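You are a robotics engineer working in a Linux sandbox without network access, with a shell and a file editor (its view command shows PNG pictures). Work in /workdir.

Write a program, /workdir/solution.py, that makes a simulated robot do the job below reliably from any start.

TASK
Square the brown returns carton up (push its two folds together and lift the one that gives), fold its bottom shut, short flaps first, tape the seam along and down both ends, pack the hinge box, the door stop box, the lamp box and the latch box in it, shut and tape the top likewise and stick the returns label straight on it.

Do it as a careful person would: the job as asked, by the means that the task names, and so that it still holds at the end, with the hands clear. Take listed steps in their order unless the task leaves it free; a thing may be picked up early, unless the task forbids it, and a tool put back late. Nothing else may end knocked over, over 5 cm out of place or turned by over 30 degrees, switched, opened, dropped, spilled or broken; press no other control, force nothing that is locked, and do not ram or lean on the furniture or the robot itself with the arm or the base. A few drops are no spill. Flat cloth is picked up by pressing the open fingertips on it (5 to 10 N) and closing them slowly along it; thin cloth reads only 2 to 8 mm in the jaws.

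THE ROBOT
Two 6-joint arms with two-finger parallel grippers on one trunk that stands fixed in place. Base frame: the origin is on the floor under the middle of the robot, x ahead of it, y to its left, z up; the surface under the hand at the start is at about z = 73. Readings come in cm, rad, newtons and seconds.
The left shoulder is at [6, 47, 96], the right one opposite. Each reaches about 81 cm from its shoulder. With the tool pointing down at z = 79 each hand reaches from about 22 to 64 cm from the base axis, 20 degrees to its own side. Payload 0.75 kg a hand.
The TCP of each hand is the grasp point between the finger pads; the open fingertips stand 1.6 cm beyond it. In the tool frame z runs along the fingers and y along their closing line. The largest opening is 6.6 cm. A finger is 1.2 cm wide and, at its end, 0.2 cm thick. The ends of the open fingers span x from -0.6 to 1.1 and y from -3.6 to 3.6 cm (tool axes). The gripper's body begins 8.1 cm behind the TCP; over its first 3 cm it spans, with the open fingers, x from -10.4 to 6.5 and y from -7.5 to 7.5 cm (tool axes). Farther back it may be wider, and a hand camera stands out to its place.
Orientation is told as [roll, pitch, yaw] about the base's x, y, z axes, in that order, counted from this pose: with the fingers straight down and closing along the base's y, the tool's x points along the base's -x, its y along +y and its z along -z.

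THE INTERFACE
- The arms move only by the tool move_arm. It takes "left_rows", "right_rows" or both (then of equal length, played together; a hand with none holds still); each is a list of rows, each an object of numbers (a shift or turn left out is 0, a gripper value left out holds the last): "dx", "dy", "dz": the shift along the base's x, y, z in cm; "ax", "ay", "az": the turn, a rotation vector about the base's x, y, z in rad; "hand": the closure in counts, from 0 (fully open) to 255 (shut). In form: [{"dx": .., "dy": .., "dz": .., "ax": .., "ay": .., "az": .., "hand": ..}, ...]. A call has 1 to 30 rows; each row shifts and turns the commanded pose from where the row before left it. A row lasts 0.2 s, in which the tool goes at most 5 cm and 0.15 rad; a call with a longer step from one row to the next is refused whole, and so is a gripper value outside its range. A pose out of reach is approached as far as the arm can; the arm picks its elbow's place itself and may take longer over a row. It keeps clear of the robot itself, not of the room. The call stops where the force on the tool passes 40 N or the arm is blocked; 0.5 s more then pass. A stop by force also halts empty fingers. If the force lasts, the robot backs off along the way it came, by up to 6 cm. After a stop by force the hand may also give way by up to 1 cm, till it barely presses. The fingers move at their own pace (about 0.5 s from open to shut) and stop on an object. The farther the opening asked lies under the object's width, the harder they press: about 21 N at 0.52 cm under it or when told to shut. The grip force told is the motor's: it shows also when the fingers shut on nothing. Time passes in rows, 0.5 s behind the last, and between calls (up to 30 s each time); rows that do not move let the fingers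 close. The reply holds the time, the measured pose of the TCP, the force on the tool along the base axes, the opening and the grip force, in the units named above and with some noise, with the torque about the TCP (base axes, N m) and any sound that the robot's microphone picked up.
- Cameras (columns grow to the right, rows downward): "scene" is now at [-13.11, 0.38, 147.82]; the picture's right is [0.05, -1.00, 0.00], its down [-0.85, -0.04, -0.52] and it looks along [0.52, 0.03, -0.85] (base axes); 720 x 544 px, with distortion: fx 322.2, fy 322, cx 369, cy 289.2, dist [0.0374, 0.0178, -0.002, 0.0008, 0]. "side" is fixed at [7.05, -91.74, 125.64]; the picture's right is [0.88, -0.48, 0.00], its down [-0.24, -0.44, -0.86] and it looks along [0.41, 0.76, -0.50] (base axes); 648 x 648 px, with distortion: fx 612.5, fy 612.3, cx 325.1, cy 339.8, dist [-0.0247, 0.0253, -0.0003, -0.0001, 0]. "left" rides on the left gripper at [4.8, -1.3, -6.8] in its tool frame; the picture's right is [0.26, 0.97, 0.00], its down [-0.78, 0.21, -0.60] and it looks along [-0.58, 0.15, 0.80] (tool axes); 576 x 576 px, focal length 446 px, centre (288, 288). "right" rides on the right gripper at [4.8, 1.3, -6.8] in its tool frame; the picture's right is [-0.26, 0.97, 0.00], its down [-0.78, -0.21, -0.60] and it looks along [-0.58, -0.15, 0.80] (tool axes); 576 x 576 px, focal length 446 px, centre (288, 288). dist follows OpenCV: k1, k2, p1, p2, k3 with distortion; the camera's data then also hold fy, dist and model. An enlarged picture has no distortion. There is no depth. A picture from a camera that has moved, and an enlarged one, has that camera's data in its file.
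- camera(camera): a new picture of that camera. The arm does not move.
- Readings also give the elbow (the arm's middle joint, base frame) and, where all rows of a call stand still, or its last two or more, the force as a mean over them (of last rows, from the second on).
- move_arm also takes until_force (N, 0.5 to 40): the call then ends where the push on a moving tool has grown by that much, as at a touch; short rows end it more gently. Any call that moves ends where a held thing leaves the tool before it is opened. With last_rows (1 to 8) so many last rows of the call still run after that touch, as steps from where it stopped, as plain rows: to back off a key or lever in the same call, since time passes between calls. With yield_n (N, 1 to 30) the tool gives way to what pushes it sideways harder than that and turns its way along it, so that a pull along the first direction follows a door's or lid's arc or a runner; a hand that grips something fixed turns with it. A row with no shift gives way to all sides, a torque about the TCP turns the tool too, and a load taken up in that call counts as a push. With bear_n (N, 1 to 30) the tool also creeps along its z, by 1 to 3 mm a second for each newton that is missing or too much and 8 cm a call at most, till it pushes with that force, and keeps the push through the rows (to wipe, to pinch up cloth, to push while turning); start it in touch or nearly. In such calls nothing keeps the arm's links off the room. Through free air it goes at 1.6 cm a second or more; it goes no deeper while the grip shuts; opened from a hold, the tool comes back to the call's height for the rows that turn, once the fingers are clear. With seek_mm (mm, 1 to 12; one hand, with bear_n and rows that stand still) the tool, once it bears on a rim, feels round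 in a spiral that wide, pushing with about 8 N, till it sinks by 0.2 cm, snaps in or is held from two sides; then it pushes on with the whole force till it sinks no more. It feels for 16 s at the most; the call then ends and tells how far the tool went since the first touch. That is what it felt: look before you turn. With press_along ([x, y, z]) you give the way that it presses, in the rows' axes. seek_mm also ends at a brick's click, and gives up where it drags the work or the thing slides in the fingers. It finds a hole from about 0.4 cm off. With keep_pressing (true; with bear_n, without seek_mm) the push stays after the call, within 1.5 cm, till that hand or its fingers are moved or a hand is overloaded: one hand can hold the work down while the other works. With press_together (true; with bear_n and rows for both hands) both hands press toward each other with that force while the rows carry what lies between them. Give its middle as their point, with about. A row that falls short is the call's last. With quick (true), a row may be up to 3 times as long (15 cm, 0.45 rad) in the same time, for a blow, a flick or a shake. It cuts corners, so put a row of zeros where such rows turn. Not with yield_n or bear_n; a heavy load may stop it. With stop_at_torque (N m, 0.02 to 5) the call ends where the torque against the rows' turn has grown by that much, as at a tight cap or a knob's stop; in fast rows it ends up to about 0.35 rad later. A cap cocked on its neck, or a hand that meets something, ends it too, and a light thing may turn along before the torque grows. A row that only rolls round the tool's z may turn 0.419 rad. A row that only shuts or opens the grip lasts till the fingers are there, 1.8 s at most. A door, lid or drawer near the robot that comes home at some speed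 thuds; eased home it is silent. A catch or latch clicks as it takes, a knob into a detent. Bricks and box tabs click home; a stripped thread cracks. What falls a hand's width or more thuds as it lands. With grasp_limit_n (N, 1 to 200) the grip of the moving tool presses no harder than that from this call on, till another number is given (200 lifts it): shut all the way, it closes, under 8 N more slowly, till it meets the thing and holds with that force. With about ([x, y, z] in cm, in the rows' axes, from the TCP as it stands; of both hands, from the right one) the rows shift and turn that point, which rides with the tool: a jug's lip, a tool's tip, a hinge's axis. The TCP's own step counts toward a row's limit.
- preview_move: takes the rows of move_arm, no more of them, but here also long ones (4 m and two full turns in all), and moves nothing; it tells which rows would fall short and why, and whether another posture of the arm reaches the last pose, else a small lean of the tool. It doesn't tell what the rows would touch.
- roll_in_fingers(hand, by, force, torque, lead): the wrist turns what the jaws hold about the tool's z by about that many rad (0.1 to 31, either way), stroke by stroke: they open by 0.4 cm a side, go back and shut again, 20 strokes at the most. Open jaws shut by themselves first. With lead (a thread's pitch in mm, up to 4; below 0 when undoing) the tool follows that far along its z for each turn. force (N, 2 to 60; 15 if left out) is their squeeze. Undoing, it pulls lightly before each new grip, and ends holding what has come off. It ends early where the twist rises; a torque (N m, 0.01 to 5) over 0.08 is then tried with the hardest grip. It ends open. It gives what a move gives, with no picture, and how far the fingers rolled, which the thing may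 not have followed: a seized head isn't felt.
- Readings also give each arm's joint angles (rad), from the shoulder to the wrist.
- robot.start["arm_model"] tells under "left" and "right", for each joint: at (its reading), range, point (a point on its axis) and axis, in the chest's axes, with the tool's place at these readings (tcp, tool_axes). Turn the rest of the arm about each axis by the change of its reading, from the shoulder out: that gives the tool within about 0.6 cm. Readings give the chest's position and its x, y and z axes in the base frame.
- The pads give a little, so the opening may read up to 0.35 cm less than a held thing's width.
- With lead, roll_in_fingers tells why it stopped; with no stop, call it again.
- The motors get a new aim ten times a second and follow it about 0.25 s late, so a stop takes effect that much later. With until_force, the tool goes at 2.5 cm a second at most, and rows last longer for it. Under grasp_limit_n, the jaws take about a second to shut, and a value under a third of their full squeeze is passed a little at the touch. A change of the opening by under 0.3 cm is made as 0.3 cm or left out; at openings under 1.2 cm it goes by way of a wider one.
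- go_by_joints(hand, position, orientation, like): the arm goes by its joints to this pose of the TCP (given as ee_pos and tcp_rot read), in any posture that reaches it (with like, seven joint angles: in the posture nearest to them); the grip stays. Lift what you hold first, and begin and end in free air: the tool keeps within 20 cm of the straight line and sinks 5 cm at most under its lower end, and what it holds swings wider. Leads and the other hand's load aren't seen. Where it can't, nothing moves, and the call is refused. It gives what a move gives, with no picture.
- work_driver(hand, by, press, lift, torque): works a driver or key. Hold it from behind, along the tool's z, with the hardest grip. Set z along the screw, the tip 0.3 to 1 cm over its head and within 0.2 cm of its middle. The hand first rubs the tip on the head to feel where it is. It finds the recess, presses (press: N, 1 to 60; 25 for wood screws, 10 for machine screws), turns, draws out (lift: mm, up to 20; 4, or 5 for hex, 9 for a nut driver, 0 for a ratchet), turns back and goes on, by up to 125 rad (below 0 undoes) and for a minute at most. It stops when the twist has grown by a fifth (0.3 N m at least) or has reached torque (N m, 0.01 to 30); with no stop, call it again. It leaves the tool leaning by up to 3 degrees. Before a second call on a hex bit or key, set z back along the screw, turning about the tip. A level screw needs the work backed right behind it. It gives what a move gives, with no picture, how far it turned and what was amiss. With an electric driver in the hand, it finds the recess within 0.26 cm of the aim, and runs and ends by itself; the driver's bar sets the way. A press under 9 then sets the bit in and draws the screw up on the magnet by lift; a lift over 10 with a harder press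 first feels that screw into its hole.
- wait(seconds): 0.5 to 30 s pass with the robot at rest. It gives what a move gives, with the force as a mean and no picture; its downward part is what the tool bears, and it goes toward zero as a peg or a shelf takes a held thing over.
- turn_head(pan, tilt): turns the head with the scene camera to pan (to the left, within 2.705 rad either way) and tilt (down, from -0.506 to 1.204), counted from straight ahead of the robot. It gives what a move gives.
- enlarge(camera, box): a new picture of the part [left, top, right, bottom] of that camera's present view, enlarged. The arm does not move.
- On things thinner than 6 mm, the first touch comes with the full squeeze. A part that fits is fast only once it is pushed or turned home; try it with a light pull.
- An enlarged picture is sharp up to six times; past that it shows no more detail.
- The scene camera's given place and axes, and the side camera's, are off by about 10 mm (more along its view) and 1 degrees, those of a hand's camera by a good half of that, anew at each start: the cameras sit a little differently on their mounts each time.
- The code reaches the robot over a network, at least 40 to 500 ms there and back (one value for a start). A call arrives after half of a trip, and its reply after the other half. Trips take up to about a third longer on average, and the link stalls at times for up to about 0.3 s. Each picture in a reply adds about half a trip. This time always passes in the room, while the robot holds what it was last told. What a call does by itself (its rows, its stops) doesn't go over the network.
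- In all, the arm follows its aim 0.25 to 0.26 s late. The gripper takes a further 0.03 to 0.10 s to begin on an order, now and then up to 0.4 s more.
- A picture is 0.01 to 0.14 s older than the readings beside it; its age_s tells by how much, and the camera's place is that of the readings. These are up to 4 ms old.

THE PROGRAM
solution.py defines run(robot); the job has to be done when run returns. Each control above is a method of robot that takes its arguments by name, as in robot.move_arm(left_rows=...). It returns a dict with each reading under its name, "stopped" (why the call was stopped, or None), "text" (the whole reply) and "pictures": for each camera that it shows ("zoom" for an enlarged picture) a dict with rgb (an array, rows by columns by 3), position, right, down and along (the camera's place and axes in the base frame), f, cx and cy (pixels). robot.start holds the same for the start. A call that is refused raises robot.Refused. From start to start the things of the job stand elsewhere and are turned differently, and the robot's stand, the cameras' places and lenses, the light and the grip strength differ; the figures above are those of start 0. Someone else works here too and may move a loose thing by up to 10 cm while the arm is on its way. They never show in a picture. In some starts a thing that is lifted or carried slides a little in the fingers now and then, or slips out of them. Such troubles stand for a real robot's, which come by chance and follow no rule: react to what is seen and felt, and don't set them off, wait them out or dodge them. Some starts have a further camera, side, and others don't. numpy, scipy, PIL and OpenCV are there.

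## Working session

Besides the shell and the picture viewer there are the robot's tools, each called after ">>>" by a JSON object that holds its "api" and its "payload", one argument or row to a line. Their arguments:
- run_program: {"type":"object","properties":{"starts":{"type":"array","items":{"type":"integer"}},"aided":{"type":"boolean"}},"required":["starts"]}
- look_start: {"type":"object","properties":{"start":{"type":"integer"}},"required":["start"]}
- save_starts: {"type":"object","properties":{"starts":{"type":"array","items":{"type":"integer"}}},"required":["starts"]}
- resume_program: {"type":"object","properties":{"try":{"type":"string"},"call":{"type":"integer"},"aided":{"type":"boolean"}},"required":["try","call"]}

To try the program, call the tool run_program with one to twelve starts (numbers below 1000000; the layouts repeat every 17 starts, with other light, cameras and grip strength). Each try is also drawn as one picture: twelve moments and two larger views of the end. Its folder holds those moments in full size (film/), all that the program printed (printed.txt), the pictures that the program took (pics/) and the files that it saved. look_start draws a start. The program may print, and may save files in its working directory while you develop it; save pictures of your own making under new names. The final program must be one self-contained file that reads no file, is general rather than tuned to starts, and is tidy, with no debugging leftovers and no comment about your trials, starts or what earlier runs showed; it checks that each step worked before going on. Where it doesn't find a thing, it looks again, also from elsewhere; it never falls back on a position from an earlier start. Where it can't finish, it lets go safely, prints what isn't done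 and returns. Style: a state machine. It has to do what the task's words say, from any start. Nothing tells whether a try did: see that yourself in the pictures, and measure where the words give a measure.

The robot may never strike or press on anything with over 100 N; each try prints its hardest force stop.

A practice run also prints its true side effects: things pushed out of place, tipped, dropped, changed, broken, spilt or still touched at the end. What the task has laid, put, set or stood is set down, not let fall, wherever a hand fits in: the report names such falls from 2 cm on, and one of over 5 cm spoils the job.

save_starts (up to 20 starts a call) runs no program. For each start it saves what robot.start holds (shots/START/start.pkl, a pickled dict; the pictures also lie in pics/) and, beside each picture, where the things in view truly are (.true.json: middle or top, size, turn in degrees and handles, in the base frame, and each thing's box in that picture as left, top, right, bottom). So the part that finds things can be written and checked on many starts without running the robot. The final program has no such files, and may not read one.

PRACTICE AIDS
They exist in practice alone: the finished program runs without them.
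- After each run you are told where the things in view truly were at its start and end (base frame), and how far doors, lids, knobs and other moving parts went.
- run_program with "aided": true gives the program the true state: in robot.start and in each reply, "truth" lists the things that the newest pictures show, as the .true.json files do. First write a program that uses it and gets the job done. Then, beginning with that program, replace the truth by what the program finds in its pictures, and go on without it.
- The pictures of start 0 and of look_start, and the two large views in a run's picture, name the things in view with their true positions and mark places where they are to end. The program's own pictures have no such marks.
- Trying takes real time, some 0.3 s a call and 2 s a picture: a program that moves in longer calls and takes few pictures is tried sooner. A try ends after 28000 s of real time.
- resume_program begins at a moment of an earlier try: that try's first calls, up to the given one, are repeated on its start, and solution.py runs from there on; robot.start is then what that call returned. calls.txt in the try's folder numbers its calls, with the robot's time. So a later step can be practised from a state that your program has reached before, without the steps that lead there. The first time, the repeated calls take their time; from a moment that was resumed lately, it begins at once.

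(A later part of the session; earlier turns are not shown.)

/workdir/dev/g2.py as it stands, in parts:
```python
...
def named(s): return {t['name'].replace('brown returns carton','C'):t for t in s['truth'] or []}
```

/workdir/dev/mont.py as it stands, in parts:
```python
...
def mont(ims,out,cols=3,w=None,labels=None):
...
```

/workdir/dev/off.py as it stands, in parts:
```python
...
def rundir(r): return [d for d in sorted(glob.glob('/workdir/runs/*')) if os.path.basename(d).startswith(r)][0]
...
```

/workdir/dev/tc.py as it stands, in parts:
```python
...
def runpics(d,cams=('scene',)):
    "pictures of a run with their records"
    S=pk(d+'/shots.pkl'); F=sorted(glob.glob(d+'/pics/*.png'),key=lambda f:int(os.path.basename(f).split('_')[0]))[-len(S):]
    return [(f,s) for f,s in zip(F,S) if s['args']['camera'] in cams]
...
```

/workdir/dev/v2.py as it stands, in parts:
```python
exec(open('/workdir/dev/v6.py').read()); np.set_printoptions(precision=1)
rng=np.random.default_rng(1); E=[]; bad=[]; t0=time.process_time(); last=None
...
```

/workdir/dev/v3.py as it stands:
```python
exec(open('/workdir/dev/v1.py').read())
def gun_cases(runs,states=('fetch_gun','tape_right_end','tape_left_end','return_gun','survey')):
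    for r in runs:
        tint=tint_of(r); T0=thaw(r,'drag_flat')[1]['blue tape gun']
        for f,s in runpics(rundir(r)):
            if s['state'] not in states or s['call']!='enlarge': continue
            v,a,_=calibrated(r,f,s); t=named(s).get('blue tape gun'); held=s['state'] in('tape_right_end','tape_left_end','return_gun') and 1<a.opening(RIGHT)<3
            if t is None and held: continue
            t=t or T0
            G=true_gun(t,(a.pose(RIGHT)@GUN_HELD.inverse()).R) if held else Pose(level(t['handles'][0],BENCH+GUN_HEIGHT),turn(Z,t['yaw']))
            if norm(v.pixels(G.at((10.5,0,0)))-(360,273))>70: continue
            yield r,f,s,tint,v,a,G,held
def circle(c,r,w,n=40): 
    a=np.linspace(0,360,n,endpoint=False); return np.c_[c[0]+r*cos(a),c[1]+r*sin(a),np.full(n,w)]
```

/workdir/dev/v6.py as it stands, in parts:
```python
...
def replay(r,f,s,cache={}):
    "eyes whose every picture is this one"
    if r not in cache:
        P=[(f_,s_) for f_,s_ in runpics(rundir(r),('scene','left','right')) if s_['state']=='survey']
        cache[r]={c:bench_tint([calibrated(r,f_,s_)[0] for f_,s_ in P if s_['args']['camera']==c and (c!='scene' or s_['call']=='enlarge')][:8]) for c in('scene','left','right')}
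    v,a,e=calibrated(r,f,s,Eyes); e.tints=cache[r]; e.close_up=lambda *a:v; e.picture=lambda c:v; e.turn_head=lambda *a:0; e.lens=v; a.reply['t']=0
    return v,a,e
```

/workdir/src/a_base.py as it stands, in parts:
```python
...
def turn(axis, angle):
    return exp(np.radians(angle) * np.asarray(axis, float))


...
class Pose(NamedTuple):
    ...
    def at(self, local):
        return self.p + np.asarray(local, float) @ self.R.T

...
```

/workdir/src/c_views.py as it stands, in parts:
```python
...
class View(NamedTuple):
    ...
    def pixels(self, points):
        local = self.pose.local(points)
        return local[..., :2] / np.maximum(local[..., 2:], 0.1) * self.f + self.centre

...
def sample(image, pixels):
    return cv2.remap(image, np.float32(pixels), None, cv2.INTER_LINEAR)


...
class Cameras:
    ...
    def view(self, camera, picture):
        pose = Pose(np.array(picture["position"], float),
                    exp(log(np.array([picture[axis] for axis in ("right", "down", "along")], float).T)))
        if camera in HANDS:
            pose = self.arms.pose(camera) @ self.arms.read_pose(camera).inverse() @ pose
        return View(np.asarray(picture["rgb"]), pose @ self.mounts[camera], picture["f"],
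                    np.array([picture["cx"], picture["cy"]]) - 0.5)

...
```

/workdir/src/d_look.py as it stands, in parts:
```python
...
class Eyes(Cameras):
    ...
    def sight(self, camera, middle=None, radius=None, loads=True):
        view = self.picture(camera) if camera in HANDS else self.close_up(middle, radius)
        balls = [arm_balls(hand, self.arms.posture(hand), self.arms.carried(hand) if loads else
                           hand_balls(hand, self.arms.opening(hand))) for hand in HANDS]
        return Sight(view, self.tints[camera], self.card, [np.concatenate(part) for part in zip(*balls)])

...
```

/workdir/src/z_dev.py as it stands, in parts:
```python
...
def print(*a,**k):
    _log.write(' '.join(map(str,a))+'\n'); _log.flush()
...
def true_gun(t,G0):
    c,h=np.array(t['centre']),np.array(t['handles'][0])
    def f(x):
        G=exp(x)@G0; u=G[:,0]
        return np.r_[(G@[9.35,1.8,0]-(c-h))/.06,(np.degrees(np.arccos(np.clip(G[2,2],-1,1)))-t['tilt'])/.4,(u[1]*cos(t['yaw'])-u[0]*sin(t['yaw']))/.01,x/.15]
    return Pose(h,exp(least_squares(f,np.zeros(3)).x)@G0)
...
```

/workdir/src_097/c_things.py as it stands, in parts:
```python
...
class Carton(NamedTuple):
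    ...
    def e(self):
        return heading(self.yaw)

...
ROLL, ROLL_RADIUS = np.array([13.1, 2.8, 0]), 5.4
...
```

```bash
cd /workdir && cat src/g_main.py src/z_dev.py && cat dev/v6.py dev/g2.py && ls runs/098_start11 runs/098_start11/pics | head -60
```

```text
MOST_VISITS, MOST_TROUBLES = 16, 24
LEFT_TO_DO = ("squaring the carton up and shutting and taping its bottom", "turning it over", "packing the boxes",
              "shutting and taping its top", "sticking the label on")


class Job(Opening, Shutting, Taping, Turning, Packing, Labelling):
    """The state machine: each state does one step, checks it and names the next state."""

    def survey(self):
        for hand in HANDS:
            self.arms.travel(hand, PARK[hand], UNSEEN)
        self.eyes.calibrate()
        return self.take_in

    def take_in(self):
        self.carton = self.eyes.find_flat_carton()
        self.find_things()
        self.board = board_block(self.gun)
        return self.drag_flat

    def find_things(self):
        self.find_gun()
        for name in BOXES:
            if name not in self.packed:
                self.find_box(name)
        self.tray = self.eyes.tray(self.tray, self.boxes.values())
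        if not self.label_off:
            self.label = self.eyes.label(self.label)

    def withdraw(self, hand):
        """Draws a hand a little way back from whatever it touches."""
        arms, pose = self.arms, self.arms.pose(hand)
        arms.take_stock(hand)
        if 0.05 < arms.opening(hand) < 1 and not len(arms.load[hand]):
            arms.grip(hand, 3)
        space = Space(hand, arms.carried(hand), FURNITURE + self.others() + self.carton.blocks())
        away = unit(level(pose.p - self.carton.pose.p))
        starts = pose.back(4), pose.shifted(4 * Z), pose.shifted(3 * away), pose.shifted(-3 * away)
        ways = [[start, raised(hand, start, 8, arms.posture(hand))] for start in starts]

        def cramped(way):
            postures = follow(hand, arms.posture(hand), way)
            if postures is None or joint_room(postures).min() < -0.03:
                return np.inf
            return np.maximum(1 - space.gaps(postures)[1], 0).sum((1, 2)).mean()

        way = min(ways, key=cramped)
        if np.isfinite(cramped(way)) and space.room(arms.posture(hand)) < 3:
            arms.move(**{hand: way}, step=1, until_force=25)

    def clear_hands(self):
        """Puts down what the hands hold and takes them away."""
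        arms = self.arms
        if self.gun is None and arms.opening(RIGHT) > 1:
            self.park(LEFT)
            self.put_gun_back()
        for hand in HANDS:
            if len(arms.load[hand]) and self.stage == PACKING and arms.opening(hand) > 2:
                self.put_box_back(hand)
            arms.carry(hand)
        self.park()

    def recover(self):
        """Frees the hands, and goes on from how things are seen to stand."""
        if self.board is None:
            return self.take_in if self.eyes.calibrated else self.survey
        self.withdraw(RIGHT)
        self.withdraw(LEFT)
        if self.label_off and len(self.arms.load[LEFT]):
            return self.lay_label
        self.clear_hands()
        self.carton = self.eyes.carton_anyhow(self.carton)
        if self.stage == PACKING and self.box_taken and abs(self.carton.roll) < 45:
            self.look_inside()
            self.park(RIGHT)
        self.find_things()
        return self.next_step()

    def next_step(self):
        carton = self.carton
        lying = abs(abs(carton.roll) - 90) < 45
        if self.stage == LABELLING:
            return self.press_label if self.label_off else self.peel_label
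        if self.stage == PACKING and abs(carton.roll) > 135:
            self.carton, self.stage = carton.turned_over(), TURNING
        elif self.stage == TURNING and lying:
            self.carton, self.stage = carton.turned_over(), PACKING
        elif self.stage == BOTTOM and not -45 < carton.roll < 135:
            self.carton = carton.turned_over()
        if self.stage == TURNING:
            return self.lay_on_side
        if lying:
            return self.set_upright if carton.corner > 55 else self.push_out if carton.corner > 10 else self.drag_flat
        if self.stage == PACKING:
            return self.pack
        if self.taped:
            return self.check_tape if self.gun_is_back() else self.fetch_gun
        if min(carton.near, carton.far) > 35:
            return self.hold_long_flaps
        return self.hold_far_flap if carton.far > 35 else self.fold_short_flaps

    def step(self, state):
        try:
            return state()
        except Trouble as trouble:
            print(f"{state.__name__}: {trouble}")
            self.troubles += 1
            return self.recover

    def give_up(self):
        print("Not done:", "; ".join(LEFT_TO_DO[self.stage:]) + ".")
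        try:
            if self.board is not None:
                self.withdraw(RIGHT)
                self.withdraw(LEFT)
                self.clear_hands()
        except Trouble as trouble:
            print(f"The hands are not clear: {trouble}")


def run(robot):
    job, visits = Job(robot), Counter()
    state = job.survey
    while state:
        visits[state.__name__, job.stage] += 1
        if job.troubles > MOST_TROUBLES or max(visits.values()) > MOST_VISITS:
            return job.give_up()
        state = job.step(state)


# ================================================================ dev only
import pickle, builtins, traceback, warnings, os, time
warnings.filterwarnings('ignore')
np.set_printoptions(precision=1,suppress=True,linewidth=220)
_log=open('log.txt','w')
def print(*a,**k):
    _log.write(' '.join(map(str,a))+'\n'); _log.flush()
class Spy:
    "counts calls, keeps the newest truth, stores pictures' truth"
    def __init__(s,robot):
        s.robot=robot; s.Refused=robot.Refused; s.start=robot.start; s.T={}; s.last={}; s.n=0; s.t=robot.start.get('t',0); s.note(robot.start); s.state=''; s.reply=robot.start
    def note(s,r):
        s.t=r.get('t',s.t)
        if 'left_ee_pos' in r: s.reply=r
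        if r.get('truth') is not None and r.get('pictures'):
            s.last={t['name'].replace('brown returns carton','C'):t for t in r['truth']}; s.T.update(s.last)
    def __getattr__(s,name):
        if name.startswith('__'): raise AttributeError(name)
        def f(**k):
            s.n+=1; r=getattr(s.robot,name)(**k); s.note(r)
            if name in('camera','enlarge'):
                with open('shots.pkl','ab') as o: pickle.dump(dict(n=s.n,state=s.state,call=name,args=k,truth=r.get('truth'),reply={a:b for a,b in s.reply.items() if a.startswith(('left_','right_'))}),o)
                return r
            ex=[l for l in r['text'].split('\n') if l and not l.startswith(('t:','left_','right_','chest','head ','head:','left joints','right joints','stops so far','hardest press'))]
            if ex: print(f'   ! {s.n} {s.t}',str(ex)[:200])
            if FILM and s.state in FILM and name=='move_arm':
                j=s.job; j.arms.reply=r; snap(s,j.carton.lid.p,FILM[s.state],CAM); c,up=true_carton(s.last,j.carton); a=j.arms; print(' ~',s.n,cs_(c).split('|')[0].replace('roll ','r'),'L',c.lid.local(a.pose(LEFT).at((0,-a.opening(LEFT)/2,1.6))),'R',c.lid.local(a.pose(RIGHT).at((0,0,1.6))),'bias',a.bias[LEFT]@c.lid.R)
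            if TRACE and s.state in TRACE and name!='wait':
                a=s.job.arms; a.reply=r
                for h in HANDS:
                    if (BOTH or h+'_rows' in k) and name=='move_arm': st(a,h)
            return r
        return f
BOTH=False; RENAME={}; FILM={}; CAM='side'; TRACE=(); STOP=None; RESUME=None; HOOK={}
def st(a,h,tag=''):
    print(f'  {tag} n={a.robot.n} t={a.robot.t} {h[0]} p{a.pose(h).p} err{a.error(h)} P{a.goal[h].force} F{a.force(h)} w{a.opening(h)}')
def _proj(c,P):
    P=np.asarray(P,float)-c['position']; return np.array([c['f']*(P@c['right'])/(P@c['along'])+c['cx'],c['f']*(P@c['down'])/(P@c['along'])+c['cy']])
def snap(robot,P,rad=20,cam='side'):
    if not hasattr(Spy,'cams'): Spy.cams={}
    if cam not in Spy.cams:
        try: Spy.cams[cam]=robot.camera(camera=cam)['pictures'][cam]
        except robot.Refused: Spy.cams[cam]=None
    if Spy.cams[cam] is None: return snap(robot,P,rad,'scene')
    c=Spy.cams[cam]; uv=_proj(c,P); s=c['f']*rad/np.linalg.norm(np.array(P)-c['position']); H,W=c['rgb'].shape[:2]
    return robot.enlarge(camera=cam,box=[int(max(0,uv[0]-1.32*s)),int(max(0,uv[1]-s)),int(min(W,uv[0]+1.32*s)),int(min(H,uv[1]+s))])
def cs_(c): return f'({c.x:.1f},{c.y:.1f}) yaw {c.yaw:.0f} roll {c.roll:.0f} th {c.corner:.1f} N{c.near:.0f} F{c.far:.0f} L{c.left:.0f} R{c.right:.0f} | '+' '.join(f'{x:.0f}' for x in c[9:])
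def true_carton(T,guess):
    "the model fitted to the true parts; gives the carton and its height above resting"
    best=None; W=('front','back','left','right')
    for flip,spun in itertools.product((0,1),(0,1)):
        w=list(W)
        if flip: w[:2]=w[1::-1]
        if spun: w=[w[1],w[0],w[3],w[2]]
        ends=('top','bottom') if flip else('bottom','top')
        names=['C' if x=='front' else f'C {x} wall' for x in w]+[f'C {x} {e} flap' for e in ends for x in w]
        v=np.array(guess,float)
        for k,f in(('C left wall',0),('C right wall',0),('C back wall',1)):
            if k in T: v[4]=180-T[k]['now'] if f!=flip else T[k]['now']
        for i,k in enumerate(names[4:]):
            if k in T: v[5+i]=T[k]['now']
        idx=[i for i,k in enumerate(names) if k in T]
        if len(idx)<3: return guess,0
        P=np.array([T[names[i]]['centre'] for i in idx])
        def f(x): return np.r_[(carton_panels(np.r_[x[:4],v[4:]])[0][idx]+x[4]*Z-P).ravel(),1e-3*(x[2:4]-v[2:4])]
        r=least_squares(f,np.r_[v[:4],0]); cost=r.cost+1e-3*(abs(wrap(r.x[2]-guess.yaw))+abs(wrap(r.x[3]-guess.roll)))
        if best is None or cost<best[0]: best=cost,Carton(*r.x[:2],wrap(r.x[2]),wrap(r.x[3]),*v[4:]),r.x[4]
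    return best[1:]
def true_gun(t,G0):
    c,h=np.array(t['centre']),np.array(t['handles'][0])
    def f(x):
        G=exp(x)@G0; u=G[:,0]
        return np.r_[(G@[9.35,1.8,0]-(c-h))/.06,(np.degrees(np.arccos(np.clip(G[2,2],-1,1)))-t['tilt'])/.4,(u[1]*cos(t['yaw'])-u[0]*sin(t['yaw']))/.01,x/.15]
    return Pose(h,exp(least_squares(f,np.zeros(3)).x)@G0)
class TrueEyes(Cameras): pass
_Eyes=Eyes
def _f(x,n=1): return '('+' '.join(f'{v:.{n}f}' for v in x)+')'
class Eyes(_Eyes):
    @property
    def robot(s): return s.arms.robot
    def calibrate(s):
        _Eyes.calibrate(s); print('    calibrated',*[np.degrees(s.arms.offset[h]) for h in HANDS],[_f(t,2) for t in s.tints.values()])
    def fit_carton(s,*a,**k):
        r=_Eyes.fit_carton(s,*a,**k); s.q=getattr(s,'q',[])+[r[1].quality]; return r
    def _carton(s,f,guess,*a,**k):
        s.q=[]; c=None; n=s.robot.n+1
        with open('looks.pkl','ab') as o: pickle.dump((n,f.__name__,tuple(guess),k,s.card),o)
        try: c=f(s,guess,*a,**k); return c
        finally:
            e=''
            if s.robot.last:
                t,up=true_carton(s.robot.last,c or guess); d=np.array(c or guess)-t; d[7:9]*=min(t.near,t.far)<35
                if (abs(d[:9])>[.5,.5,1.5,5,2.5,7,7,12,12]).any() or abs(up)>.6: e=f'ERR {_f(d[:9])} up {up:.1f}'
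            print(f'    carton n={n}',cs_(c).split('|')[0] if c else None,f'q{max(s.q+[-1]):.2f}',e)
    def carton(s,guess,**k): return s._carton(_Eyes.carton,guess,**k)
    def carton_anyhow(s,guess): return s._carton(_Eyes.carton_anyhow,guess)
    def examine(s,solid,guess,*a,**k):
        p,T=_Eyes.examine(s,solid,guess,*a,**k); c=solid.parts[0].colour; e=''
        name={'orange':'blue tape gun','white':'returns label','grey':'spares tray',**{v:k for k,v in BOX_COLOURS.items()}}.get(c); t=s.robot.last.get(name)
        if t and 'centre' in t:
            if c=='orange': G=true_gun(t,p.R); e='err roller '+_f(G.local(p.at(ROLLER))-ROLLER)+_f(np.degrees(log(G.R.T@p.R)))
            else: e='err '+_f([*(p.p-t['centre'])[:2],wrap(azimuth(p.R[:,0])-t['yaw'],90)])
        if c=='orange' and 1<s.arms.opening(RIGHT)<3: h=p.inverse()@s.arms.pose(RIGHT); e+=' held '+_f(h.p)+_f(np.degrees(log(GUN_HELD.R@h.R.T)))
        print(f'    see n={s.robot.n} {k.get("camera","")} {name or c} {_f(p.p)} {azimuth(p.R[:,0]):.0f} moved {norm(p.p-guess.p):.1f} q{T.quality:.2f} a{T.area[0]:.0f}',e); return p,T
    def tape_shows(s,*a):
        r=_Eyes.tape_shows(s,*a); print('    tape',_f(r*100,0)); return r
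    def contents(s,c):
        r=_Eyes.contents(s,c); print(f'    inside n={s.robot.n}',r); return r
_label_error=Job.label_error
def _le(s):
    e=_label_error(s); print('    label off',e and (_f(e.p[:2]),round(float(azimuth(e.R[:,0])),1))); return e
Job.label_error=_le
def run(robot):
    robot=Spy(robot)
    if RESUME:
        name,robot.n,robot.T,data=pickle.loads(RESUME); job=Job.__new__(Job); job.__dict__=_thaw(data); name=RENAME.get(name,name); job.arms.robot=robot; robot.reply=job.arms.reply; [job.__dict__.setdefault(k,v) for k,v in Job(robot).__dict__.items()]; job.arms.__dict__.setdefault('shift',{h:np.zeros(3) for h in HANDS}); SHOULDER.update({h:SHOULDER_AS_TOLD[h]+job.arms.shift[h] for h in HANDS})
    else: name='survey'; job=Job(robot)
    robot.job=job; state=getattr(job,name); counts={}
    try:
        while state:
            name=robot.state=state.__name__; counts[name]=counts.get(name,0)+1
            job.eyes.overviews={}; job.arms.robot=None; job.arms.reply={k:v for k,v in job.arms.reply.items() if k not in('pictures','truth','arm_model')}
            with open('states.pkl','ab') as o: pickle.dump((name,robot.n,pickle.dumps((name,robot.n,robot.T,_freeze(job.__dict__)))),o)
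            job.arms.robot=robot
            print(f'== {name} n={robot.n} t={robot.t}')
            if STOP and STOP(name,job) or counts[name]>LOOPS or job.troubles>TROUBLES: break
            if name in HOOK: HOOK[name](job)
            state=job.step(state) if RECOVER else state()
    except Exception:
        print('FAILED',''.join(traceback.format_exc().splitlines(True)[-9:])); snap(robot,(40,-15,85),34)
        for h in HANDS: st(job.arms,h)
LOOPS=5; RECOVER=False; TROUBLES=8
import io
class _P(pickle.Pickler):
    def persistent_id(s,o):
        return o.__name__ if isinstance(o,type) and globals().get(o.__name__) is o and o.__module__==Pose.__module__ else None
class _U(pickle.Unpickler):
    def persistent_load(s,n): return globals()[n]
def _freeze(o):
    b=io.BytesIO(); _P(b).dump(o); return b.getvalue()
def _thaw(b): return _U(io.BytesIO(b)).load()
exec(open('/workdir/dev/v3.py').read())
np.set_printoptions(precision=2)
def replay(r,f,s,cache={}):
    "eyes whose every picture is this one"
    if r not in cache:
        P=[(f_,s_) for f_,s_ in runpics(rundir(r),('scene','left','right')) if s_['state']=='survey']
        cache[r]={c:bench_tint([calibrated(r,f_,s_)[0] for f_,s_ in P if s_['args']['camera']==c and (c!='scene' or s_['call']=='enlarge')][:8]) for c in('scene','left','right')}
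    v,a,e=calibrated(r,f,s,Eyes); e.tints=cache[r]; e.close_up=lambda *a:v; e.picture=lambda c:v; e.turn_head=lambda *a:0; e.lens=v; a.reply['t']=0
    return v,a,e
exec(open('/workdir/dev/tc.py').read())
sys.path.insert(0,'/workdir'); from mont import mont
class Still:
    def __init__(s,reply): s.start=reply
def eyes_of(r):
    "calibrated eyes of a run, worked out anew from its pictures"
    d=rundir(r); cache=d+'/cal.pkl'
    if not os.path.exists(cache):
        P=[(f,s) for f,s in runpics(d,('scene','left','right')) if s['state']=='survey']
        def view(f,s):
            a=Arms(Still(s['reply'])); return Cameras(a).view(s['args']['camera'],loadpic(f)),a
        tiles=[view(f,s)[0] for f,s in P if s['call']=='enlarge'][:8]
        marks=[grain_marks(t) for t in tiles]
        places=np.concatenate([t.on_level(p,BENCH) for t,(p,_) in zip(tiles,marks)])
        _,once=np.unique((places[:,:2]/0.3).round(),axis=0,return_index=True)
        places,known=places[once],np.concatenate([d for _,d in marks])[once]; out=[]
        for f,s in P:
            h=s['args']['camera']
            if h in HANDS:
                v,a=view(f,s); m=match_grain(v,places,known)
                if m: out.append((h,a.posture(h),v._replace(rgb=None),*m))
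        c=Cameras(a); c.lens=tiles[0]; c.adjust(tiles[0].pose,out)
        open(cache,'wb').write(_freeze((c.mounts,a.offset,a.shift)))
    return _thaw(open(cache,'rb').read())
def calibrated(r,f,s,kind=None):
    mounts,offset,shift=eyes_of(r); a=Arms(Still(s['reply']))
    for h in HANDS: a.correct(h,offset[h],shift[h])
    c=(kind or Cameras)(a); c.mounts=mounts
    return c.view(s['args']['camera'],loadpic(f)),a,c
def draw(im,v,P,col,closed=True):
    cv2.polylines(im,[np.round(v.pixels(P)*16).astype(np.int32)],closed,col,1,cv2.LINE_AA,4)
def draw_hand(im,v,a,h):
    p=a.pose(h); w=a.opening(h)/2
    for sg in(1,-1): draw(im,v,p.at([(2.7,sg*w,-5.3),(.6,sg*w,1.6),(-.6,sg*w,1.6),(-2.7,sg*w,-5.3)]),(255,255,0),False)
    draw(im,v,p.at([(3,7.5,-8.1),(3,-7.5,-8.1),(-3.6,-7.5,-8.1),(-3.6,7.5,-8.1)]),(255,0,255))
def draw_carton(im,v,c,col=(0,255,255),up=0):
    for b in c.blocks(): draw(im,v,b.pose.at(np.c_[CORNERS*b.half[:2],np.zeros(4)])+up*Z,col)
def named(s): return {t['name'].replace('brown returns carton','C'):t for t in s['truth'] or []}
runs/098_start11:
calls.txt
film
film.png
log.txt
looks.pkl
pics
printed.txt
shots.pkl
solution.py
states.pkl

runs/098_start11/pics:
000_left.json
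000_left.png
000_right.json
000_right.png
000_scene.json
000_scene.png
000_side.json
000_side.png
007_scene.json
007_scene.png
008_zoom.json
008_zoom.png
009_zoom.json
009_zoom.png
010_zoom.json
010_zoom.png
011_zoom.json
011_zoom.png
012_zoom.json
012_zoom.png
013_zoom.json
013_zoom.png
014_zoom.json
014_zoom.png
015_zoom.json
015_zoom.png
019_left.json
019_left.png
022_left.json
022_left.png
027_left.json
027_left.png
031_left.json
031_left.png
034_left.json
034_left.png
039_left.json
039_left.png
047_right.json
047_right.png
052_right.json
052_right.png
056_right.json
056_right.png
061_right.json
061_right.png
066_right.json
```

```bash
cd /workdir && cat runs/098_start11/log.txt && cat runs/098_start7/log.txt && ls runs/098_start11/pics | grep png | tail -30 | tr '\n' ' ' && cat src/c_things.py | sed -n 95,150p && cat dev/tc.py dev/v1.py dev/v3.py | head -60
```

```text
== survey n=0 t=0.0
    calibrated [-0.1  0.4 -0.2  0.9  3.6 -1.8] [-0.4  0.   0.2  1.  -3.1 -0.5] ['(0.11 0.23 4.82)', '(0.13 0.23 4.86)', '(0.17 0.29 4.63)']
== take_in n=60 t=65.6
    see n=64  brown (45.0 -33.8 73.0) -65 moved 0.0 q0.71 a845 
    carton n=66 (44.6,-33.7) yaw -65 roll 90 th 2.0 N0 F0 L0 R0  q0.85 
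    see n=67  blue tape gun (32.5 -68.5 75.9) 11 moved 0.0 q0.63 a152 err roller (-0.2 -0.2 -0.0)(0.0 0.0 0.1)
    see n=68  hinge box (36.4 5.3 73.4) 85 moved 0.0 q0.68 a28 err (-0.1 0.0 -0.0)
    see n=69  door stop box (37.3 15.5 73.4) 85 moved 0.1 q0.82 a35 err (-0.1 0.0 -0.2)
    see n=70  lamp box (28.7 6.1 73.4) 85 moved 0.0 q0.80 a35 err (-0.0 0.1 -0.0)
    see n=71  latch box (29.4 16.2 73.4) 85 moved 0.1 q0.79 a32 err (-0.0 0.0 -0.2)
take_in: the tray is nowhere to be seen
== recover n=86 t=87.6
== take_in n=86 t=87.6
    see n=90  brown (45.0 -33.7 73.0) -66 moved 0.0 q0.72 a843 
    carton n=92 (44.6,-33.7) yaw -65 roll 90 th 2.1 N0 F0 L0 R0  q0.85 
    see n=93  blue tape gun (32.5 -68.5 75.9) 11 moved 0.0 q0.62 a153 err roller (-0.2 -0.2 0.0)(-0.0 -0.0 0.0)
    see n=94  hinge box (36.4 5.3 73.4) 85 moved 0.0 q0.68 a28 err (-0.1 0.0 -0.0)
    see n=95  door stop box (37.3 15.5 73.4) 85 moved 0.0 q0.83 a35 err (-0.1 -0.0 0.1)
    see n=96  lamp box (28.6 6.1 73.4) 85 moved 0.0 q0.80 a35 err (-0.1 0.1 -0.4)
    see n=97  latch box (29.4 16.2 73.4) 85 moved 0.0 q0.78 a32 err (-0.0 0.0 -0.2)
take_in: the tray is nowhere to be seen
== recover n=112 t=102.9
== take_in n=112 t=102.9
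    see n=116  brown (45.0 -33.8 73.0) -65 moved 0.0 q0.71 a843 
    carton n=118 (44.6,-33.7) yaw -65 roll 90 th 2.0 N0 F0 L0 R0  q0.85 
    see n=119  blue tape gun (32.5 -68.5 75.9) 11 moved 0.0 q0.64 a152 err roller (-0.2 -0.2 -0.0)(0.0 0.0 0.1)
    see n=120  hinge box (36.4 5.3 73.4) 85 moved 0.0 q0.65 a29 err (-0.1 0.0 -0.0)
    see n=121  door stop box (37.3 15.5 73.4) 85 moved 0.0 q0.82 a35 err (-0.1 0.0 0.0)
    see n=122  lamp box (28.7 6.1 73.4) 85 moved 0.0 q0.80 a35 err (-0.0 0.1 -0.2)
    see n=123  latch box (29.4 16.2 73.4) 85 moved 0.0 q0.79 a32 err (-0.0 0.0 -0.2)
take_in: the tray is nowhere to be seen
== recover n=138 t=118.2
== take_in n=138 t=118.2
    see n=142  brown (45.0 -33.8 73.0) -65 moved 0.0 q0.71 a845 
    carton n=144 (44.6,-33.7) yaw -65 roll 90 th 2.0 N0 F0 L0 R0  q0.85 
    see n=145  blue tape gun (32.5 -68.5 75.9) 11 moved 0.0 q0.63 a152 err roller (-0.2 -0.2 0.0)(-0.0 -0.0 0.1)
    see n=146  hinge box (36.4 5.3 73.4) 85 moved 0.0 q0.63 a28 err (-0.1 0.0 -0.0)
    see n=147  door stop box (37.3 15.5 73.4) 85 moved 0.0 q0.83 a35 err (-0.1 -0.0 0.0)
    see n=148  lamp box (28.6 6.1 73.4) 85 moved 0.0 q0.80 a35 err (-0.1 0.1 -0.4)
    see n=149  latch box (29.4 16.2 73.4) 85 moved 0.0 q0.78 a32 err (-0.0 0.0 -0.3)
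take_in: the tray is nowhere to be seen
== recover n=164 t=134.0
== survey n=0 t=0.0
    calibrated [-0.6 -0.2 -0.2  2.6  0.4 -2.4] [-0.  -0.1  0.1 -0.4 -2.4  0.2] ['(0.12 0.24 5.07)', '(0.11 0.25 5.04)', '(0.14 0.26 4.87)']
== take_in n=59 t=87.5
    see n=63  brown (47.3 -33.3 73.0) -78 moved 0.0 q0.68 a815 
    carton n=65 (46.7,-33.2) yaw -78 roll 90 th 2.0 N0 F0 L0 R0  q0.90 
    see n=66  blue tape gun (37.9 -60.7 75.9) -3 moved 0.0 q0.22 a137 err roller (-0.2 0.1 0.0)(-0.0 -0.0 -0.0)
    see n=72  blue tape gun (42.4 10.7 75.9) 76 moved 0.1 q-0.71 a147 err roller (-15.0 97.3 -0.0)(-0.0 0.0 78.5)
    see n=80  blue tape gun (37.6 -60.7 75.9) -4 moved 0.4 q0.08 a40 err roller (-0.5 -0.2 -0.0)(0.0 0.0 -0.7)
take_in: the tape gun is nowhere to be seen
== recover n=83 t=116.4
== take_in n=83 t=116.4
    see n=87  brown (47.3 -33.4 73.0) -78 moved 0.4 q0.68 a815 
    carton n=89 (46.7,-33.2) yaw -78 roll 90 th 2.0 N0 F0 L0 R0  q0.90 
    see n=90  blue tape gun (37.9 -60.7 75.9) -3 moved 0.0 q0.23 a137 err roller (-0.2 0.1 -0.0)(0.0 0.0 -0.1)
    see n=96  blue tape gun (42.2 9.0 75.9) 62 moved 0.9 q-0.72 a144 err roller (-10.0 93.1 0.0)(0.0 -0.0 64.8)
    see n=104  blue tape gun (37.6 -60.6 75.9) -4 moved 0.4 q0.11 a40 err roller (-0.6 -0.3 -0.0)(0.0 0.0 -1.0)
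take_in: the tape gun is nowhere to be seen
== recover n=107 t=145.3
== take_in n=107 t=145.3
    see n=111  brown (46.9 -33.3 73.0) -77 moved 0.1 q0.66 a816 
    carton n=113 (46.7,-33.2) yaw -78 roll 90 th 2.0 N0 F0 L0 R0  q0.90 
    see n=114  blue tape gun (37.9 -60.7 75.9) -3 moved 0.0 q0.22 a137 err roller (-0.2 0.1 -0.0)(-0.0 0.0 -0.1)
    see n=120  blue tape gun (42.2 8.9 75.9) 62 moved 0.3 q-0.71 a144 err roller (-10.0 92.9 -0.0)(-0.0 0.0 64.6)
    see n=128  blue tape gun (37.6 -60.8 75.9) -3 moved 0.4 q0.09 a41 err roller (-0.5 -0.0 -0.0)(0.0 0.0 -0.0)
take_in: the tape gun is nowhere to be seen
== recover n=131 t=174.8
== take_in n=131 t=174.8
    see n=135  brown (46.9 -33.3 73.0) -77 moved 0.1 q0.66 a816 
    carton n=137 (46.7,-33.2) yaw -78 roll 90 th 2.0 N0 F0 L0 R0  q0.88 
    see n=138  blue tape gun (37.9 -60.7 75.9) -3 moved 0.0 q0.24 a138 err roller (-0.2 0.1 0.0)(-0.0 -0.0 -0.1)
    see n=144  blue tape gun (42.2 8.9 75.9) 61 moved 1.0 q-0.72 a145 err roller (-9.9 92.9 -0.0)(-0.0 0.0 64.4)
    see n=152  blue tape gun (37.6 -60.8 75.9) -3 moved 0.5 q0.08 a42 err roller (-0.5 -0.1 0.0)(-0.0 -0.0 -0.1)
take_in: the tape gun is nowhere to be seen
== recover n=155 t=204.1
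138_zoom.png 142_scene.png 143_zoom.png 144_zoom.png 147_scene.png 148_zoom.png 149_zoom.png 150_left.png 151_right.png 154_scene.png 155_zoom.png 156_zoom.png 157_zoom.png 158_zoom.png 159_zoom.png 160_zoom.png 161_zoom.png 162_zoom.png 163_zoom.png 164_zoom.png 165_zoom.png 169_scene.png 170_zoom.png 171_zoom.png 174_scene.png 175_zoom.png 176_zoom.png 177_left.png 178_right.png 181_scene.png     for end, angle in ((up, v[..., 5:9, None]), (-up, v[..., 9:13, None])):
        across = cos(angle) * end - sin(angle) * out
        middles.append(wall + WALL[:, None] / 2 * end + FLAP / 2 * across)
        frames.append(np.stack([along, across, cos(angle) * out + sin(angle) * end], -1))
    R = spin(2, np.radians(v[..., 2])) @ spin(0, np.radians(v[..., 3]))
    middles, frames = np.concatenate(middles, -2) @ np.swapaxes(R, -1, -2), R[..., None, :, :] @ np.concatenate(frames, -3)
    lowest = (middles[..., 2] - (abs(frames[..., 2, :]) * PANEL_HALVES).sum(-1)).min(-1)
    return middles + np.stack([v[..., 0], v[..., 1], BENCH - lowest], -1)[..., None, :], frames


BOXES = {"hinge box": (6.4, 4.0, 3.0), "door stop box": (6.0, 4.0, 4.0), "lamp box": (5.0, 4.4, 5.8),
         "latch box": (6.6, 3.6, 3.4)}
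BOX_COLOURS = dict(zip(BOXES, ("blue", "green", "yellow", "red")))
TRAY, TRAY_FLOOR = (20.0, 15.0, 1.2), 0.4
FEEDER, LABEL, LABEL_AHEAD = (11.8, 12.0, 7.5), (11.4, 7.6), 2.6

# The tape gun's frame lies in the middle of its handle: x toward the head, y to the side of the roll.
GUN_HEIGHT, GUN_WEIGHT, GUN_MIDDLE = 2.9, 4.0, np.array([11.5, 1.8, 0])
ROLL, ROLL_RADIUS = np.array([13.1, 2.8, 0]), 5.4
ROLLER, ROLLER_RADIUS = np.array([23.5, -3.3, 0]), 1.2
GUN_BALLS = np.array([(-4.5, 0, 0, 1.9), (-1.5, 0, 0, 1.9), (*ROLL, 5.9), (19.5, -1, 0, 3), (22.8, -2.4, 1.4, 2),
                      (22.8, -2.4, -1.4, 2)])


def standing(foot, size):
    """The block of a thing that stands on the origin of its frame."""
    return Block(foot.shifted(size[2] / 2 * Z), np.array(size) / 2)


def gun_blocks(gun):
    parts = [block((0, 0, -0.65), (12, 2, 4.5)), block((20, -1.5, 0), (9, 5, 5.8))]
    parts += [block(ROLL, (10.6, 5.3, 5.4), az) for az in (0, 60, 120)]
    return [Block(gun @ part.pose, part.half) for part in parts]


def feeder_blocks(label):
    """The feeder under a label, whose x points away from the edge that stands free."""
    return [Block(label @ Pose(np.array([LABEL_AHEAD, 0, -FEEDER[2] / 2]), np.eye(3)), np.array(FEEDER) / 2),
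            Block(label, np.array([*LABEL, 0.2]) / 2)]


def board_block(gun):
    """Where the leaning board with the leaflet may stand: beyond the tape gun's head."""
    return Block(placing((-5, 0, -25), (max(59, gun.p[0] + 25.5), -20, BENCH), turn(Y, 15)), np.array([5, 30, 25.0]))


def gap_between(points, blocks):
    """The least distance from the points to the blocks; below 0 inside one."""
    out = np.array([abs(b.pose.local(points)) - b.half for b in blocks])
    return (norm(np.maximum(out, 0)) + np.minimum(out.max(-1), 0)).min()


def outline(blocks):
    """Points along the edges of the blocks."""
    rim = np.concatenate([np.linspace(a, b, 6, endpoint=False) for a, b in zip(CORNERS, np.roll(CORNERS, -1, 0))])
    return np.concatenate([b.pose.at(np.c_[rim * b.half[:2], np.zeros(len(rim))]) for b in blocks])
# true camera from the truth boxes of cuboid things
exec(open('/workdir/dev/off.py').read())
import json
from PIL import Image
def loadpic(path):
    c=json.load(open(path.replace('.png','.json')))
    for k in('position','right','down','along','dist'):
        if k in c: c[k]=np.array(c[k],float)
    c['rgb']=np.array(Image.open(path).convert('RGB')); return c
def cpose(c): return Pose(c['position'],Rotation.from_matrix(np.stack([c['right'],c['down'],c['along']],1)).as_matrix())
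def cproj(c,x,P):
    L=(cpose(c)@Pose(x[:3],exp(x[3:]))).local(P); u,v=L[...,0]/L[...,2],L[...,1]/L[...,2]
    if 'dist' in c:
        k1,k2,p1,p2,k3=c['dist'];r2=u*u+v*v;g=1+k1*r2+k2*r2*r2
        u,v=u*g+2*p1*u*v+p2*(r2+2*u*u),v*g+p1*(r2+2*v*v)+2*p2*u*v
    return np.stack([c['f']*u+c['cx'],c.get('fy',c['f'])*v+c['cy']],-1)
C8=np.array(list(itertools.product((-1,1),repeat=3)))
def runpics(d,cams=('scene',)):
    "pictures of a run with their records"
    S=pk(d+'/shots.pkl'); F=sorted(glob.glob(d+'/pics/*.png'),key=lambda f:int(os.path.basename(f).split('_')[0]))[-len(S):]
    return [(f,s) for f,s in zip(F,S) if s['args']['camera'] in cams]
if 0:
    np.set_printoptions(precision=2)
    for d in sorted(glob.glob('/workdir/runs/071*'))[:2]:
        rows=[]
        for f,s in runpics(d)[:12]:
            c=loadpic(f)
            for t in s['truth'] or []:
                if t['name'] in list(BOXES)+['returns label','spares tray','label feeder'] and 'box' in t and min(t['box'])>1 and t['box'][2]<718 and t['box'][3]<544:
                    rows.append((c,block(t['centre'],t['size'],t['yaw']),np.array(t['box']),t['name']))
        def res(x):
            out=[]
            for c,b,box,_ in rows:
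                uv=cproj(c,x,b.pose.at(C8*b.half)); out.append(np.r_[uv.min(0),uv.max(0)]-box)
            return np.array(out)
        r=least_squares(lambda x:np.r_[res(x).ravel(),x[:3]/1,x[3:]/.02],np.zeros(6),loss='soft_l1')
        print(d,len(rows),r.x[:3],np.degrees(r.x[3:]))
        for row_,e in list(zip(rows,res(r.x)))[:14]: print('  ',row_[3],round(row_[0]['f']),e.round(1))
# offline test of the carton fit on recorded pictures
import os; os.environ['EYES']='1'; os.environ['OMP_NUM_THREADS']='1'; os.environ['OPENBLAS_NUM_THREADS']='1'
exec(open('/workdir/dev/g2.py').read()); cv2.setNumThreads(1)
np.set_printoptions(precision=1)
import re
def tint_of(r):
    P=[(f,s) for f,s in runpics(rundir(r)) if s['state']=='survey' and s['call']=='enlarge'][:8]
    grid=np.array([(x,y,BENCH) for x in range(30,75) for y in range(-55,55)],float); out=[]
    for f,s in P:
        v=calibrated(r,f,s)[0]; px=v.pixels(grid); px=px[v.shows(px)].astype(int); out.append(hues(blur(v.rgb.astype(np.float32),2))[px[:,1],px[:,0]])
    out=np.concatenate(out); wood=(out[:,0]>.06)&(out[:,0]<.3)&(out[:,1]>.12); wood&=out[:,2]>np.median(out[wood,2])
    return np.median(out[wood],0).astype(np.float32)
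def logged(r):
    out={}
    for l in open(rundir(r)+'/log.txt',errors='ignore'):
        m=re.match(r'\s+carton n=(\d+) (.*)',l)
        if m:
            x=list(map(float,re.findall(r'-?\d+\.?\d*',m[2]))); out[int(m[1])]=(Carton(*x[:13]),x[13])
    return out
def both_balls(a): return [np.concatenate(p) for p in zip(a.balls(LEFT),a.balls(RIGHT))]
def cases(runs):
    for r in runs:
```

```bash
cd /workdir && cat src/c_views.py
```

```text
# ---------------------------------------------------------------- the cameras

HEAD = (-0.2, 0.9)
PARK = {LEFT: Pose(np.array([27, 50, 101.0]), tool(0, 10)), RIGHT: Pose(np.array([27, -54, 101.0]), tool(0, 10))}
SURVEY_POSTURES = {
    LEFT: ((0.9, 0.5, 1.3, -0.1, 1.2, -0.6), (1.3, 0.4, 1.9, -1.4, 0.8, -0.8), (0.8, 0.8, 0.8, 0, 1.5, 0.9),
           (1.0, 0.2, 1.7, 0, 1.2, 0.9), (0.4, -0.1, 2.1, 0.8, 0.8, 1.4), (0.8, -0.2, 2.4, 2.3, -0.6, 0.7)),
    RIGHT: ((1.0, 0.5, 1.0, -0.1, 1.5, -1.0), (0.7, 0.6, 1.0, 0.1, 1.2, -2.4), (1.4, 0.1, 2.2, -0.9, 1.5, -1.0),
            (0.9, 0.7, 0.7, 0.2, 1.7, 1.1), (1.2, -0.2, 2.6, 1.3, -0.4, 1.2), (0.5, -0.1, 2.3, 0.9, 0.7, 0.5))}
UNSEEN = [block((45, 0, 78), (60, 160, 10)), block((68, -20, 90), (14, 70, 40))]


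def nudge(x):
    return Pose(x[:3], exp(x[3:6]))


class View(NamedTuple):
    """A picture without distortion; the pose's axes are its right, its down and its line of sight."""
    rgb: np.ndarray
    pose: Pose
    f: float
    centre: np.ndarray

    def pixels(self, points):
        local = self.pose.local(points)
        return local[..., :2] / np.maximum(local[..., 2:], 0.1) * self.f + self.centre

    def on_level(self, pixels, z):
        """Where the rays through the pixels meet a height."""
        pixels = np.asarray(pixels, float)
        rays = np.concatenate([(pixels - self.centre) / self.f, np.ones_like(pixels[..., :1])], -1) @ self.pose.R.T
        return self.pose.p + rays * (z - self.pose.p[2]) / np.minimum(rays[..., 2:], -1e-3)

    def shows(self, pixels, margin=0):
        return ((pixels >= margin) & (pixels < np.array(self.rgb.shape[1::-1]) - 1 - margin)).all(-1)


def hues(rgb):
    """Red against green, green against blue, and brightness, all in logarithms, which shadows hardly change."""
    r, g, b = cv2.split(np.log(np.float32(rgb) + 3))
    return np.stack([r - g, g - b, (r + g + b) / 3], -1)


def blur(image, sigma):
    return cv2.GaussianBlur(np.float32(image), (0, 0), sigma)


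def sample(image, pixels):
    return cv2.remap(image, np.float32(pixels), None, cv2.INTER_LINEAR)


def bench_tint(views):
    """The hues of the bench's well-lit wood, as a camera renders them."""
    grid, seen = np.moveaxis(np.mgrid[30:75, -55:55, BENCH:BENCH + 1][..., 0], 0, -1), []
    for view in views:
        pixels = view.pixels(grid)
        seen.append(sample(hues(blur(view.rgb, 2)), pixels)[view.shows(pixels)])
    seen = np.concatenate(seen)
    wood = seen[(seen[:, 0] > 0.04) & (seen[:, 0] < 0.3) & (seen[:, 1] > 0.12)]
    if len(wood) < 100:
        raise Trouble("the bench is not in view")
    return np.median(wood[wood[:, 2] >= np.median(wood[:, 2])], 0)


def grain_marks(view):
    """Marks in the bench's grain, found in the picture as if it were seen from above: pixels and descriptors."""
    corners = view.on_level((CORNERS + 1) / 2 * view.rgb.shape[1::-1], BENCH)[:, :2]
    low, high = np.clip([corners.min(0), corners.max(0)], (20, -70), (85, 70))
    grid = np.moveaxis(np.mgrid[low[0]:high[0] + 1:0.1, low[1]:high[1] + 1:0.1, BENCH:BENCH + 1][..., 0], 0, -1)
    pixels = view.pixels(grid).astype(np.float32)
    light = cv2.remap(np.log(view.rgb.mean(-1, dtype=np.float32) + 8), pixels, None, cv2.INTER_LINEAR,
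                      borderMode=cv2.BORDER_REPLICATE)
    grain = np.clip(128 + 700 * (blur(light, 0.9) - blur(light, 6)), 0, 255)
    marks, descriptors = cv2.SIFT_create(1800).detectAndCompute(grain.astype(np.uint8), np.uint8(view.shows(pixels, 6)))
    if descriptors is None:
        return np.zeros((0, 2)), np.zeros((0, 128), np.float32)
    return view.pixels([(*(low + 0.1 * np.array(mark.pt[::-1])), BENCH) for mark in marks]), descriptors


def match_grain(view, places, known):
    """Pixels of a hand's picture and the places on the bench that they show, of those that agree on one pose."""
    pixels, descriptors = grain_marks(view)
    near = np.flatnonzero(view.shows(view.pixels(places), -60))
    if min(len(pixels), len(near)) < 30:
        return None
    pairs = [(a.queryIdx, near[a.trainIdx]) for a, b in cv2.BFMatcher().knnMatch(descriptors, known[near], 2)
             if a.distance < 0.82 * b.distance]
    pairs = np.array([(i, j) for i, j in pairs if norm(view.on_level(pixels[i], BENCH) - places[j]) < 10], int)
    if len(pairs) < 30:
        return None
    pixels, places = pixels[pairs[:, 0]], places[pairs[:, 1]]
    agree = np.flatnonzero(cv2.findHomography(places[:, :2], pixels, cv2.RANSAC, 2.5)[1])
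    if len(agree) < 25:
        return None
    agree = agree[np.argsort(pixels[agree, 0])][np.linspace(0, len(agree) - 1, 30).astype(int)]
    return pixels[agree], places[agree]


class Cameras:
    """Takes pictures, and finds out how the cameras truly sit and how far the joints' readings are off."""

    def __init__(self, arms):
        self.arms, self.rng = arms, np.random.default_rng(0)
        self.mounts = {camera: nudge(np.zeros(6)) for camera in ("scene", *HANDS)}
        self.head = self.lens = self.size = None
        self.tints, self.calibrated = {}, False

    def view(self, camera, picture):
        pose = Pose(np.array(picture["position"], float),
                    exp(log(np.array([picture[axis] for axis in ("right", "down", "along")], float).T)))
        if camera in HANDS:
            pose = self.arms.pose(camera) @ self.arms.read_pose(camera).inverse() @ pose
        return View(np.asarray(picture["rgb"]), pose @ self.mounts[camera], picture["f"],
                    np.array([picture["cx"], picture["cy"]]) - 0.5)

    def picture(self, camera):
        return self.view(camera, self.arms.robot.camera(camera=camera)["pictures"][camera])

    def turn_head(self, pan, tilt):
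        if self.head != (pan, tilt):
            self.arms.call("turn_head", pan=pan, tilt=tilt)
            self.arms.wait()
            whole = self.picture("scene")
            self.head, self.lens, self.size = (pan, tilt), whole._replace(rgb=None), whole.rgb.shape[1::-1]

    def close_up(self, middle, radius):
        """The head's enlarged picture of a ball round a point."""
        half = self.lens.f * radius / self.lens.pose.local(middle)[2] * np.array([1.32, 1])
        box = np.clip(self.lens.pixels(middle) + np.outer([-1, 1], half), 0, self.size).astype(int)
        if (box[1] - box[0]).min() < 20:
            raise Trouble("the place is out of view")
        return self.view("scene", self.arms.robot.enlarge(camera="scene", box=box.ravel().tolist())["pictures"]["zoom"])

    def calibrate(self):
        """Each hand's camera looks at the bench from several postures; all pictures then have to agree on its grain."""
        arms, sightings = self.arms, []
        self.turn_head(*HEAD)
        tiles = [self.close_up((x, y, BENCH), 16) for x in (36, 62) for y in (-44, -15, 14, 43)]
        marks = [grain_marks(tile) for tile in tiles]
        places = np.concatenate([tile.on_level(pixels, BENCH) for tile, (pixels, _) in zip(tiles, marks)])
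        _, once = np.unique((places[:, :2] / 0.3).round(), axis=0, return_index=True)
        places, known = places[once], np.concatenate([descriptors for _, descriptors in marks])[once]
        self.tints["scene"] = bench_tint(tiles)
        for hand in HANDS:
            views = []
            for q in SURVEY_POSTURES[hand]:
                arms.go_to(hand, np.array(q, float), UNSEEN)
                arms.wait()
                views.append(self.picture(hand))
                matches = match_grain(views[-1], places, known)
                if matches:
                    sightings.append((hand, arms.posture(hand), views[-1], *matches))
            self.tints[hand] = bench_tint(views)
            arms.travel(hand, PARK[hand], UNSEEN)
        self.adjust(tiles[0].pose, sightings)
        self.calibrated = True

    def adjust(self, head, sightings):
        """Fits the cameras' mounts and the arms' errors, which leave a hand in place that points down ahead."""
        spread = np.r_[1, 1, 1, [0.017] * 3, [0.012, 0.006, 0.006, 0.05, 0.05, 0.05, 0.25, 0.25, 0.15,
                                              0.4, 0.4, 0.8, 0.01, 0.01, 0.01] * 2]
        ahead = np.array([0, 0.2, 1.7, 0, 1.24, 0])

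        def parts(x):
            x = x * spread
            return nudge(x[:6]), {h: (y[:6], y[6:9] + forward(h, ahead).p - forward(h, ahead + y[:6]).p, nudge(y[9:]))
                                  for h, y in zip(HANDS, np.split(x[6:], 2))}

        def misses(x):
            (mount, hands), out = parts(x), []
            eye = head @ mount
            for hand, q, view, pixels, places in sightings:
                (offset, shift, mount), rays = hands[hand], head.local(places) @ eye.R.T
                pose = forward(hand, q + offset).shifted(shift) @ forward(hand, q).inverse() @ view.pose @ mount
                out.append(view._replace(pose=pose).pixels(eye.p + rays * (BENCH - eye.p[2]) / rays[:, 2:]) - pixels)
            return np.array(out)

        x = np.zeros(len(spread))
        for _ in range(2):
            if min(sum(s[0] == hand for s in sightings) for hand in HANDS) < 3:
                raise Trouble("the hands' cameras have not made out the bench")
            x = least_squares(lambda x: np.r_[misses(x).ravel() / 2, x], x, loss="soft_l1", max_nfev=60).x
            errors = np.median(norm(misses(x)), axis=1)
            sightings = [s for s, error in zip(sightings, errors) if error < 2.5]
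        mount, hands = parts(x)
        self.mounts["scene"], self.lens = self.mounts["scene"] @ mount, self.lens._replace(pose=self.lens.pose @ mount)
        for hand, (offset, shift, mount) in hands.items():
            self.mounts[hand] = self.mounts[hand] @ mount
            self.arms.correct(hand, self.arms.offset[hand] + offset, self.arms.shift[hand] + shift)
```

```bash
cd /workdir && cat > dev/w1.py <<'EOF'
exec(open('/workdir/dev/v6.py').read())
ims=[]
for r,ns in (('098_start7',(66,)),('098_start11',(67,))):
    P={s['n']:(f,s) for f,s in runpics(rundir(r),('scene',))}
    for n in ns:
        f,s=P[n]; v,a,e=replay(r,f,s); 
        e.card=.11
        S=e.sight('scene',(0,0,0),1)
        ims+=[S.view.rgb,np.uint8(np.dstack([S.shades['orange'],S.shades['white'],S.shades['blue']])*255)]
        t=named(s)['blue tape gun']; G=true_gun(t,turn(Z,t['yaw']))
        for nm,p in (('face',ROLL+(0,4.5,2.4)),('face',ROLL+(0,-4.5,2.4)),('face',ROLL+(4.5,0,2.4)),('hub',ROLL+(0,0,2.4)),('side',ROLL+(-2,5,0)),('handle',(0,0,1.5))):
            print(r,nm,sample(S.hues,S.view.pixels(G.at(np.array([[p]],float))))[0,0])
P={s['n']:(f,s) for f,s in runpics(rundir('098_start11'),('scene',))}
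print(sorted(P)[:30])
f,s=P[74]; v,a,e=replay('098_start11',f,s); S=e.sight('scene',(0,0,0),1)
ims+=[S.view.rgb,np.uint8(np.dstack([S.shades['grey'],S.hidden,S.shades['blue']])*255)]
mont([Image.fromarray(i) for i in ims],'v/a.png',2,480)
EOF
python3 dev/w1.py; cat mont.py
```

```text
098_start7 face [0.15 0.05 0.03]
098_start7 face [0.18 0.12 0.  ]
098_start7 face [ 0.12 -0.01  0.13]
098_start7 hub [-0.22 -0.38  0.13]
098_start7 side [ 0.4  0.8 -1.1]
098_start7 handle [-0.35 -0.49 -0.14]
098_start11 face [ 0.23  0.22 -0.08]
098_start11 face [ 0.23  0.25 -0.09]
098_start11 face [ 0.18  0.15 -0.01]
098_start11 hub [-0.3  -0.48  0.  ]
098_start11 side [ 0.41  0.86 -1.12]
098_start11 handle [-0.42 -0.57 -0.23]
[6, 7, 8, 9, 10, 11, 12, 13, 14, 61, 62, 63, 64, 65, 66, 67, 68, 69, 70, 71, 74, 75, 76, 79, 80, 81, 86, 87, 88, 89]
import sys
from PIL import Image, ImageDraw
def mont(ims,out,cols=3,w=None,labels=None):
    ims=[Image.open(i).convert('RGB') if isinstance(i,str) else (i if isinstance(i,Image.Image) else Image.fromarray(i)) for i in ims]
    if w: ims=[i.resize((w,int(i.height*w/i.width)),Image.LANCZOS) for i in ims]
    W=max(i.width for i in ims);H=max(i.height for i in ims)
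    rows=(len(ims)+cols-1)//cols
    M=Image.new('RGB',(W*cols,H*rows))
    for k,i in enumerate(ims):
        M.paste(i,(k%cols*W,k//cols*H))
        if labels: ImageDraw.Draw(M).text((k%cols*W+3,k//cols*H+3),str(labels[k]),fill=(255,255,0))
    M.save(out)
if __name__=='__main__':
    out,cols,w=sys.argv[1],int(sys.argv[2]),int(sys.argv[3])
    mont(sys.argv[4:],out,cols,w or None,[a.split('/')[-1] for a in sys.argv[4:]])Traceback (most recent call last):
  File "/workdir/dev/w1.py", line 17, in <module>
    mont([Image.fromarray(i) for i in ims],'v/a.png',2,480)
    ~~~~^^^^^^^^^^^^^^^^^^^^^^^^^^^^^^^^^^^^^^^^^^^^^^^^^^^
  File "/workdir/mont.py", line 12, in mont
    M.save(out)
    ~~~~~~^^^^^
    fp = builtins.open(filename, "w+b")
FileNotFoundError: [Errno 2] No such file or directory: 'v/a.png'
```

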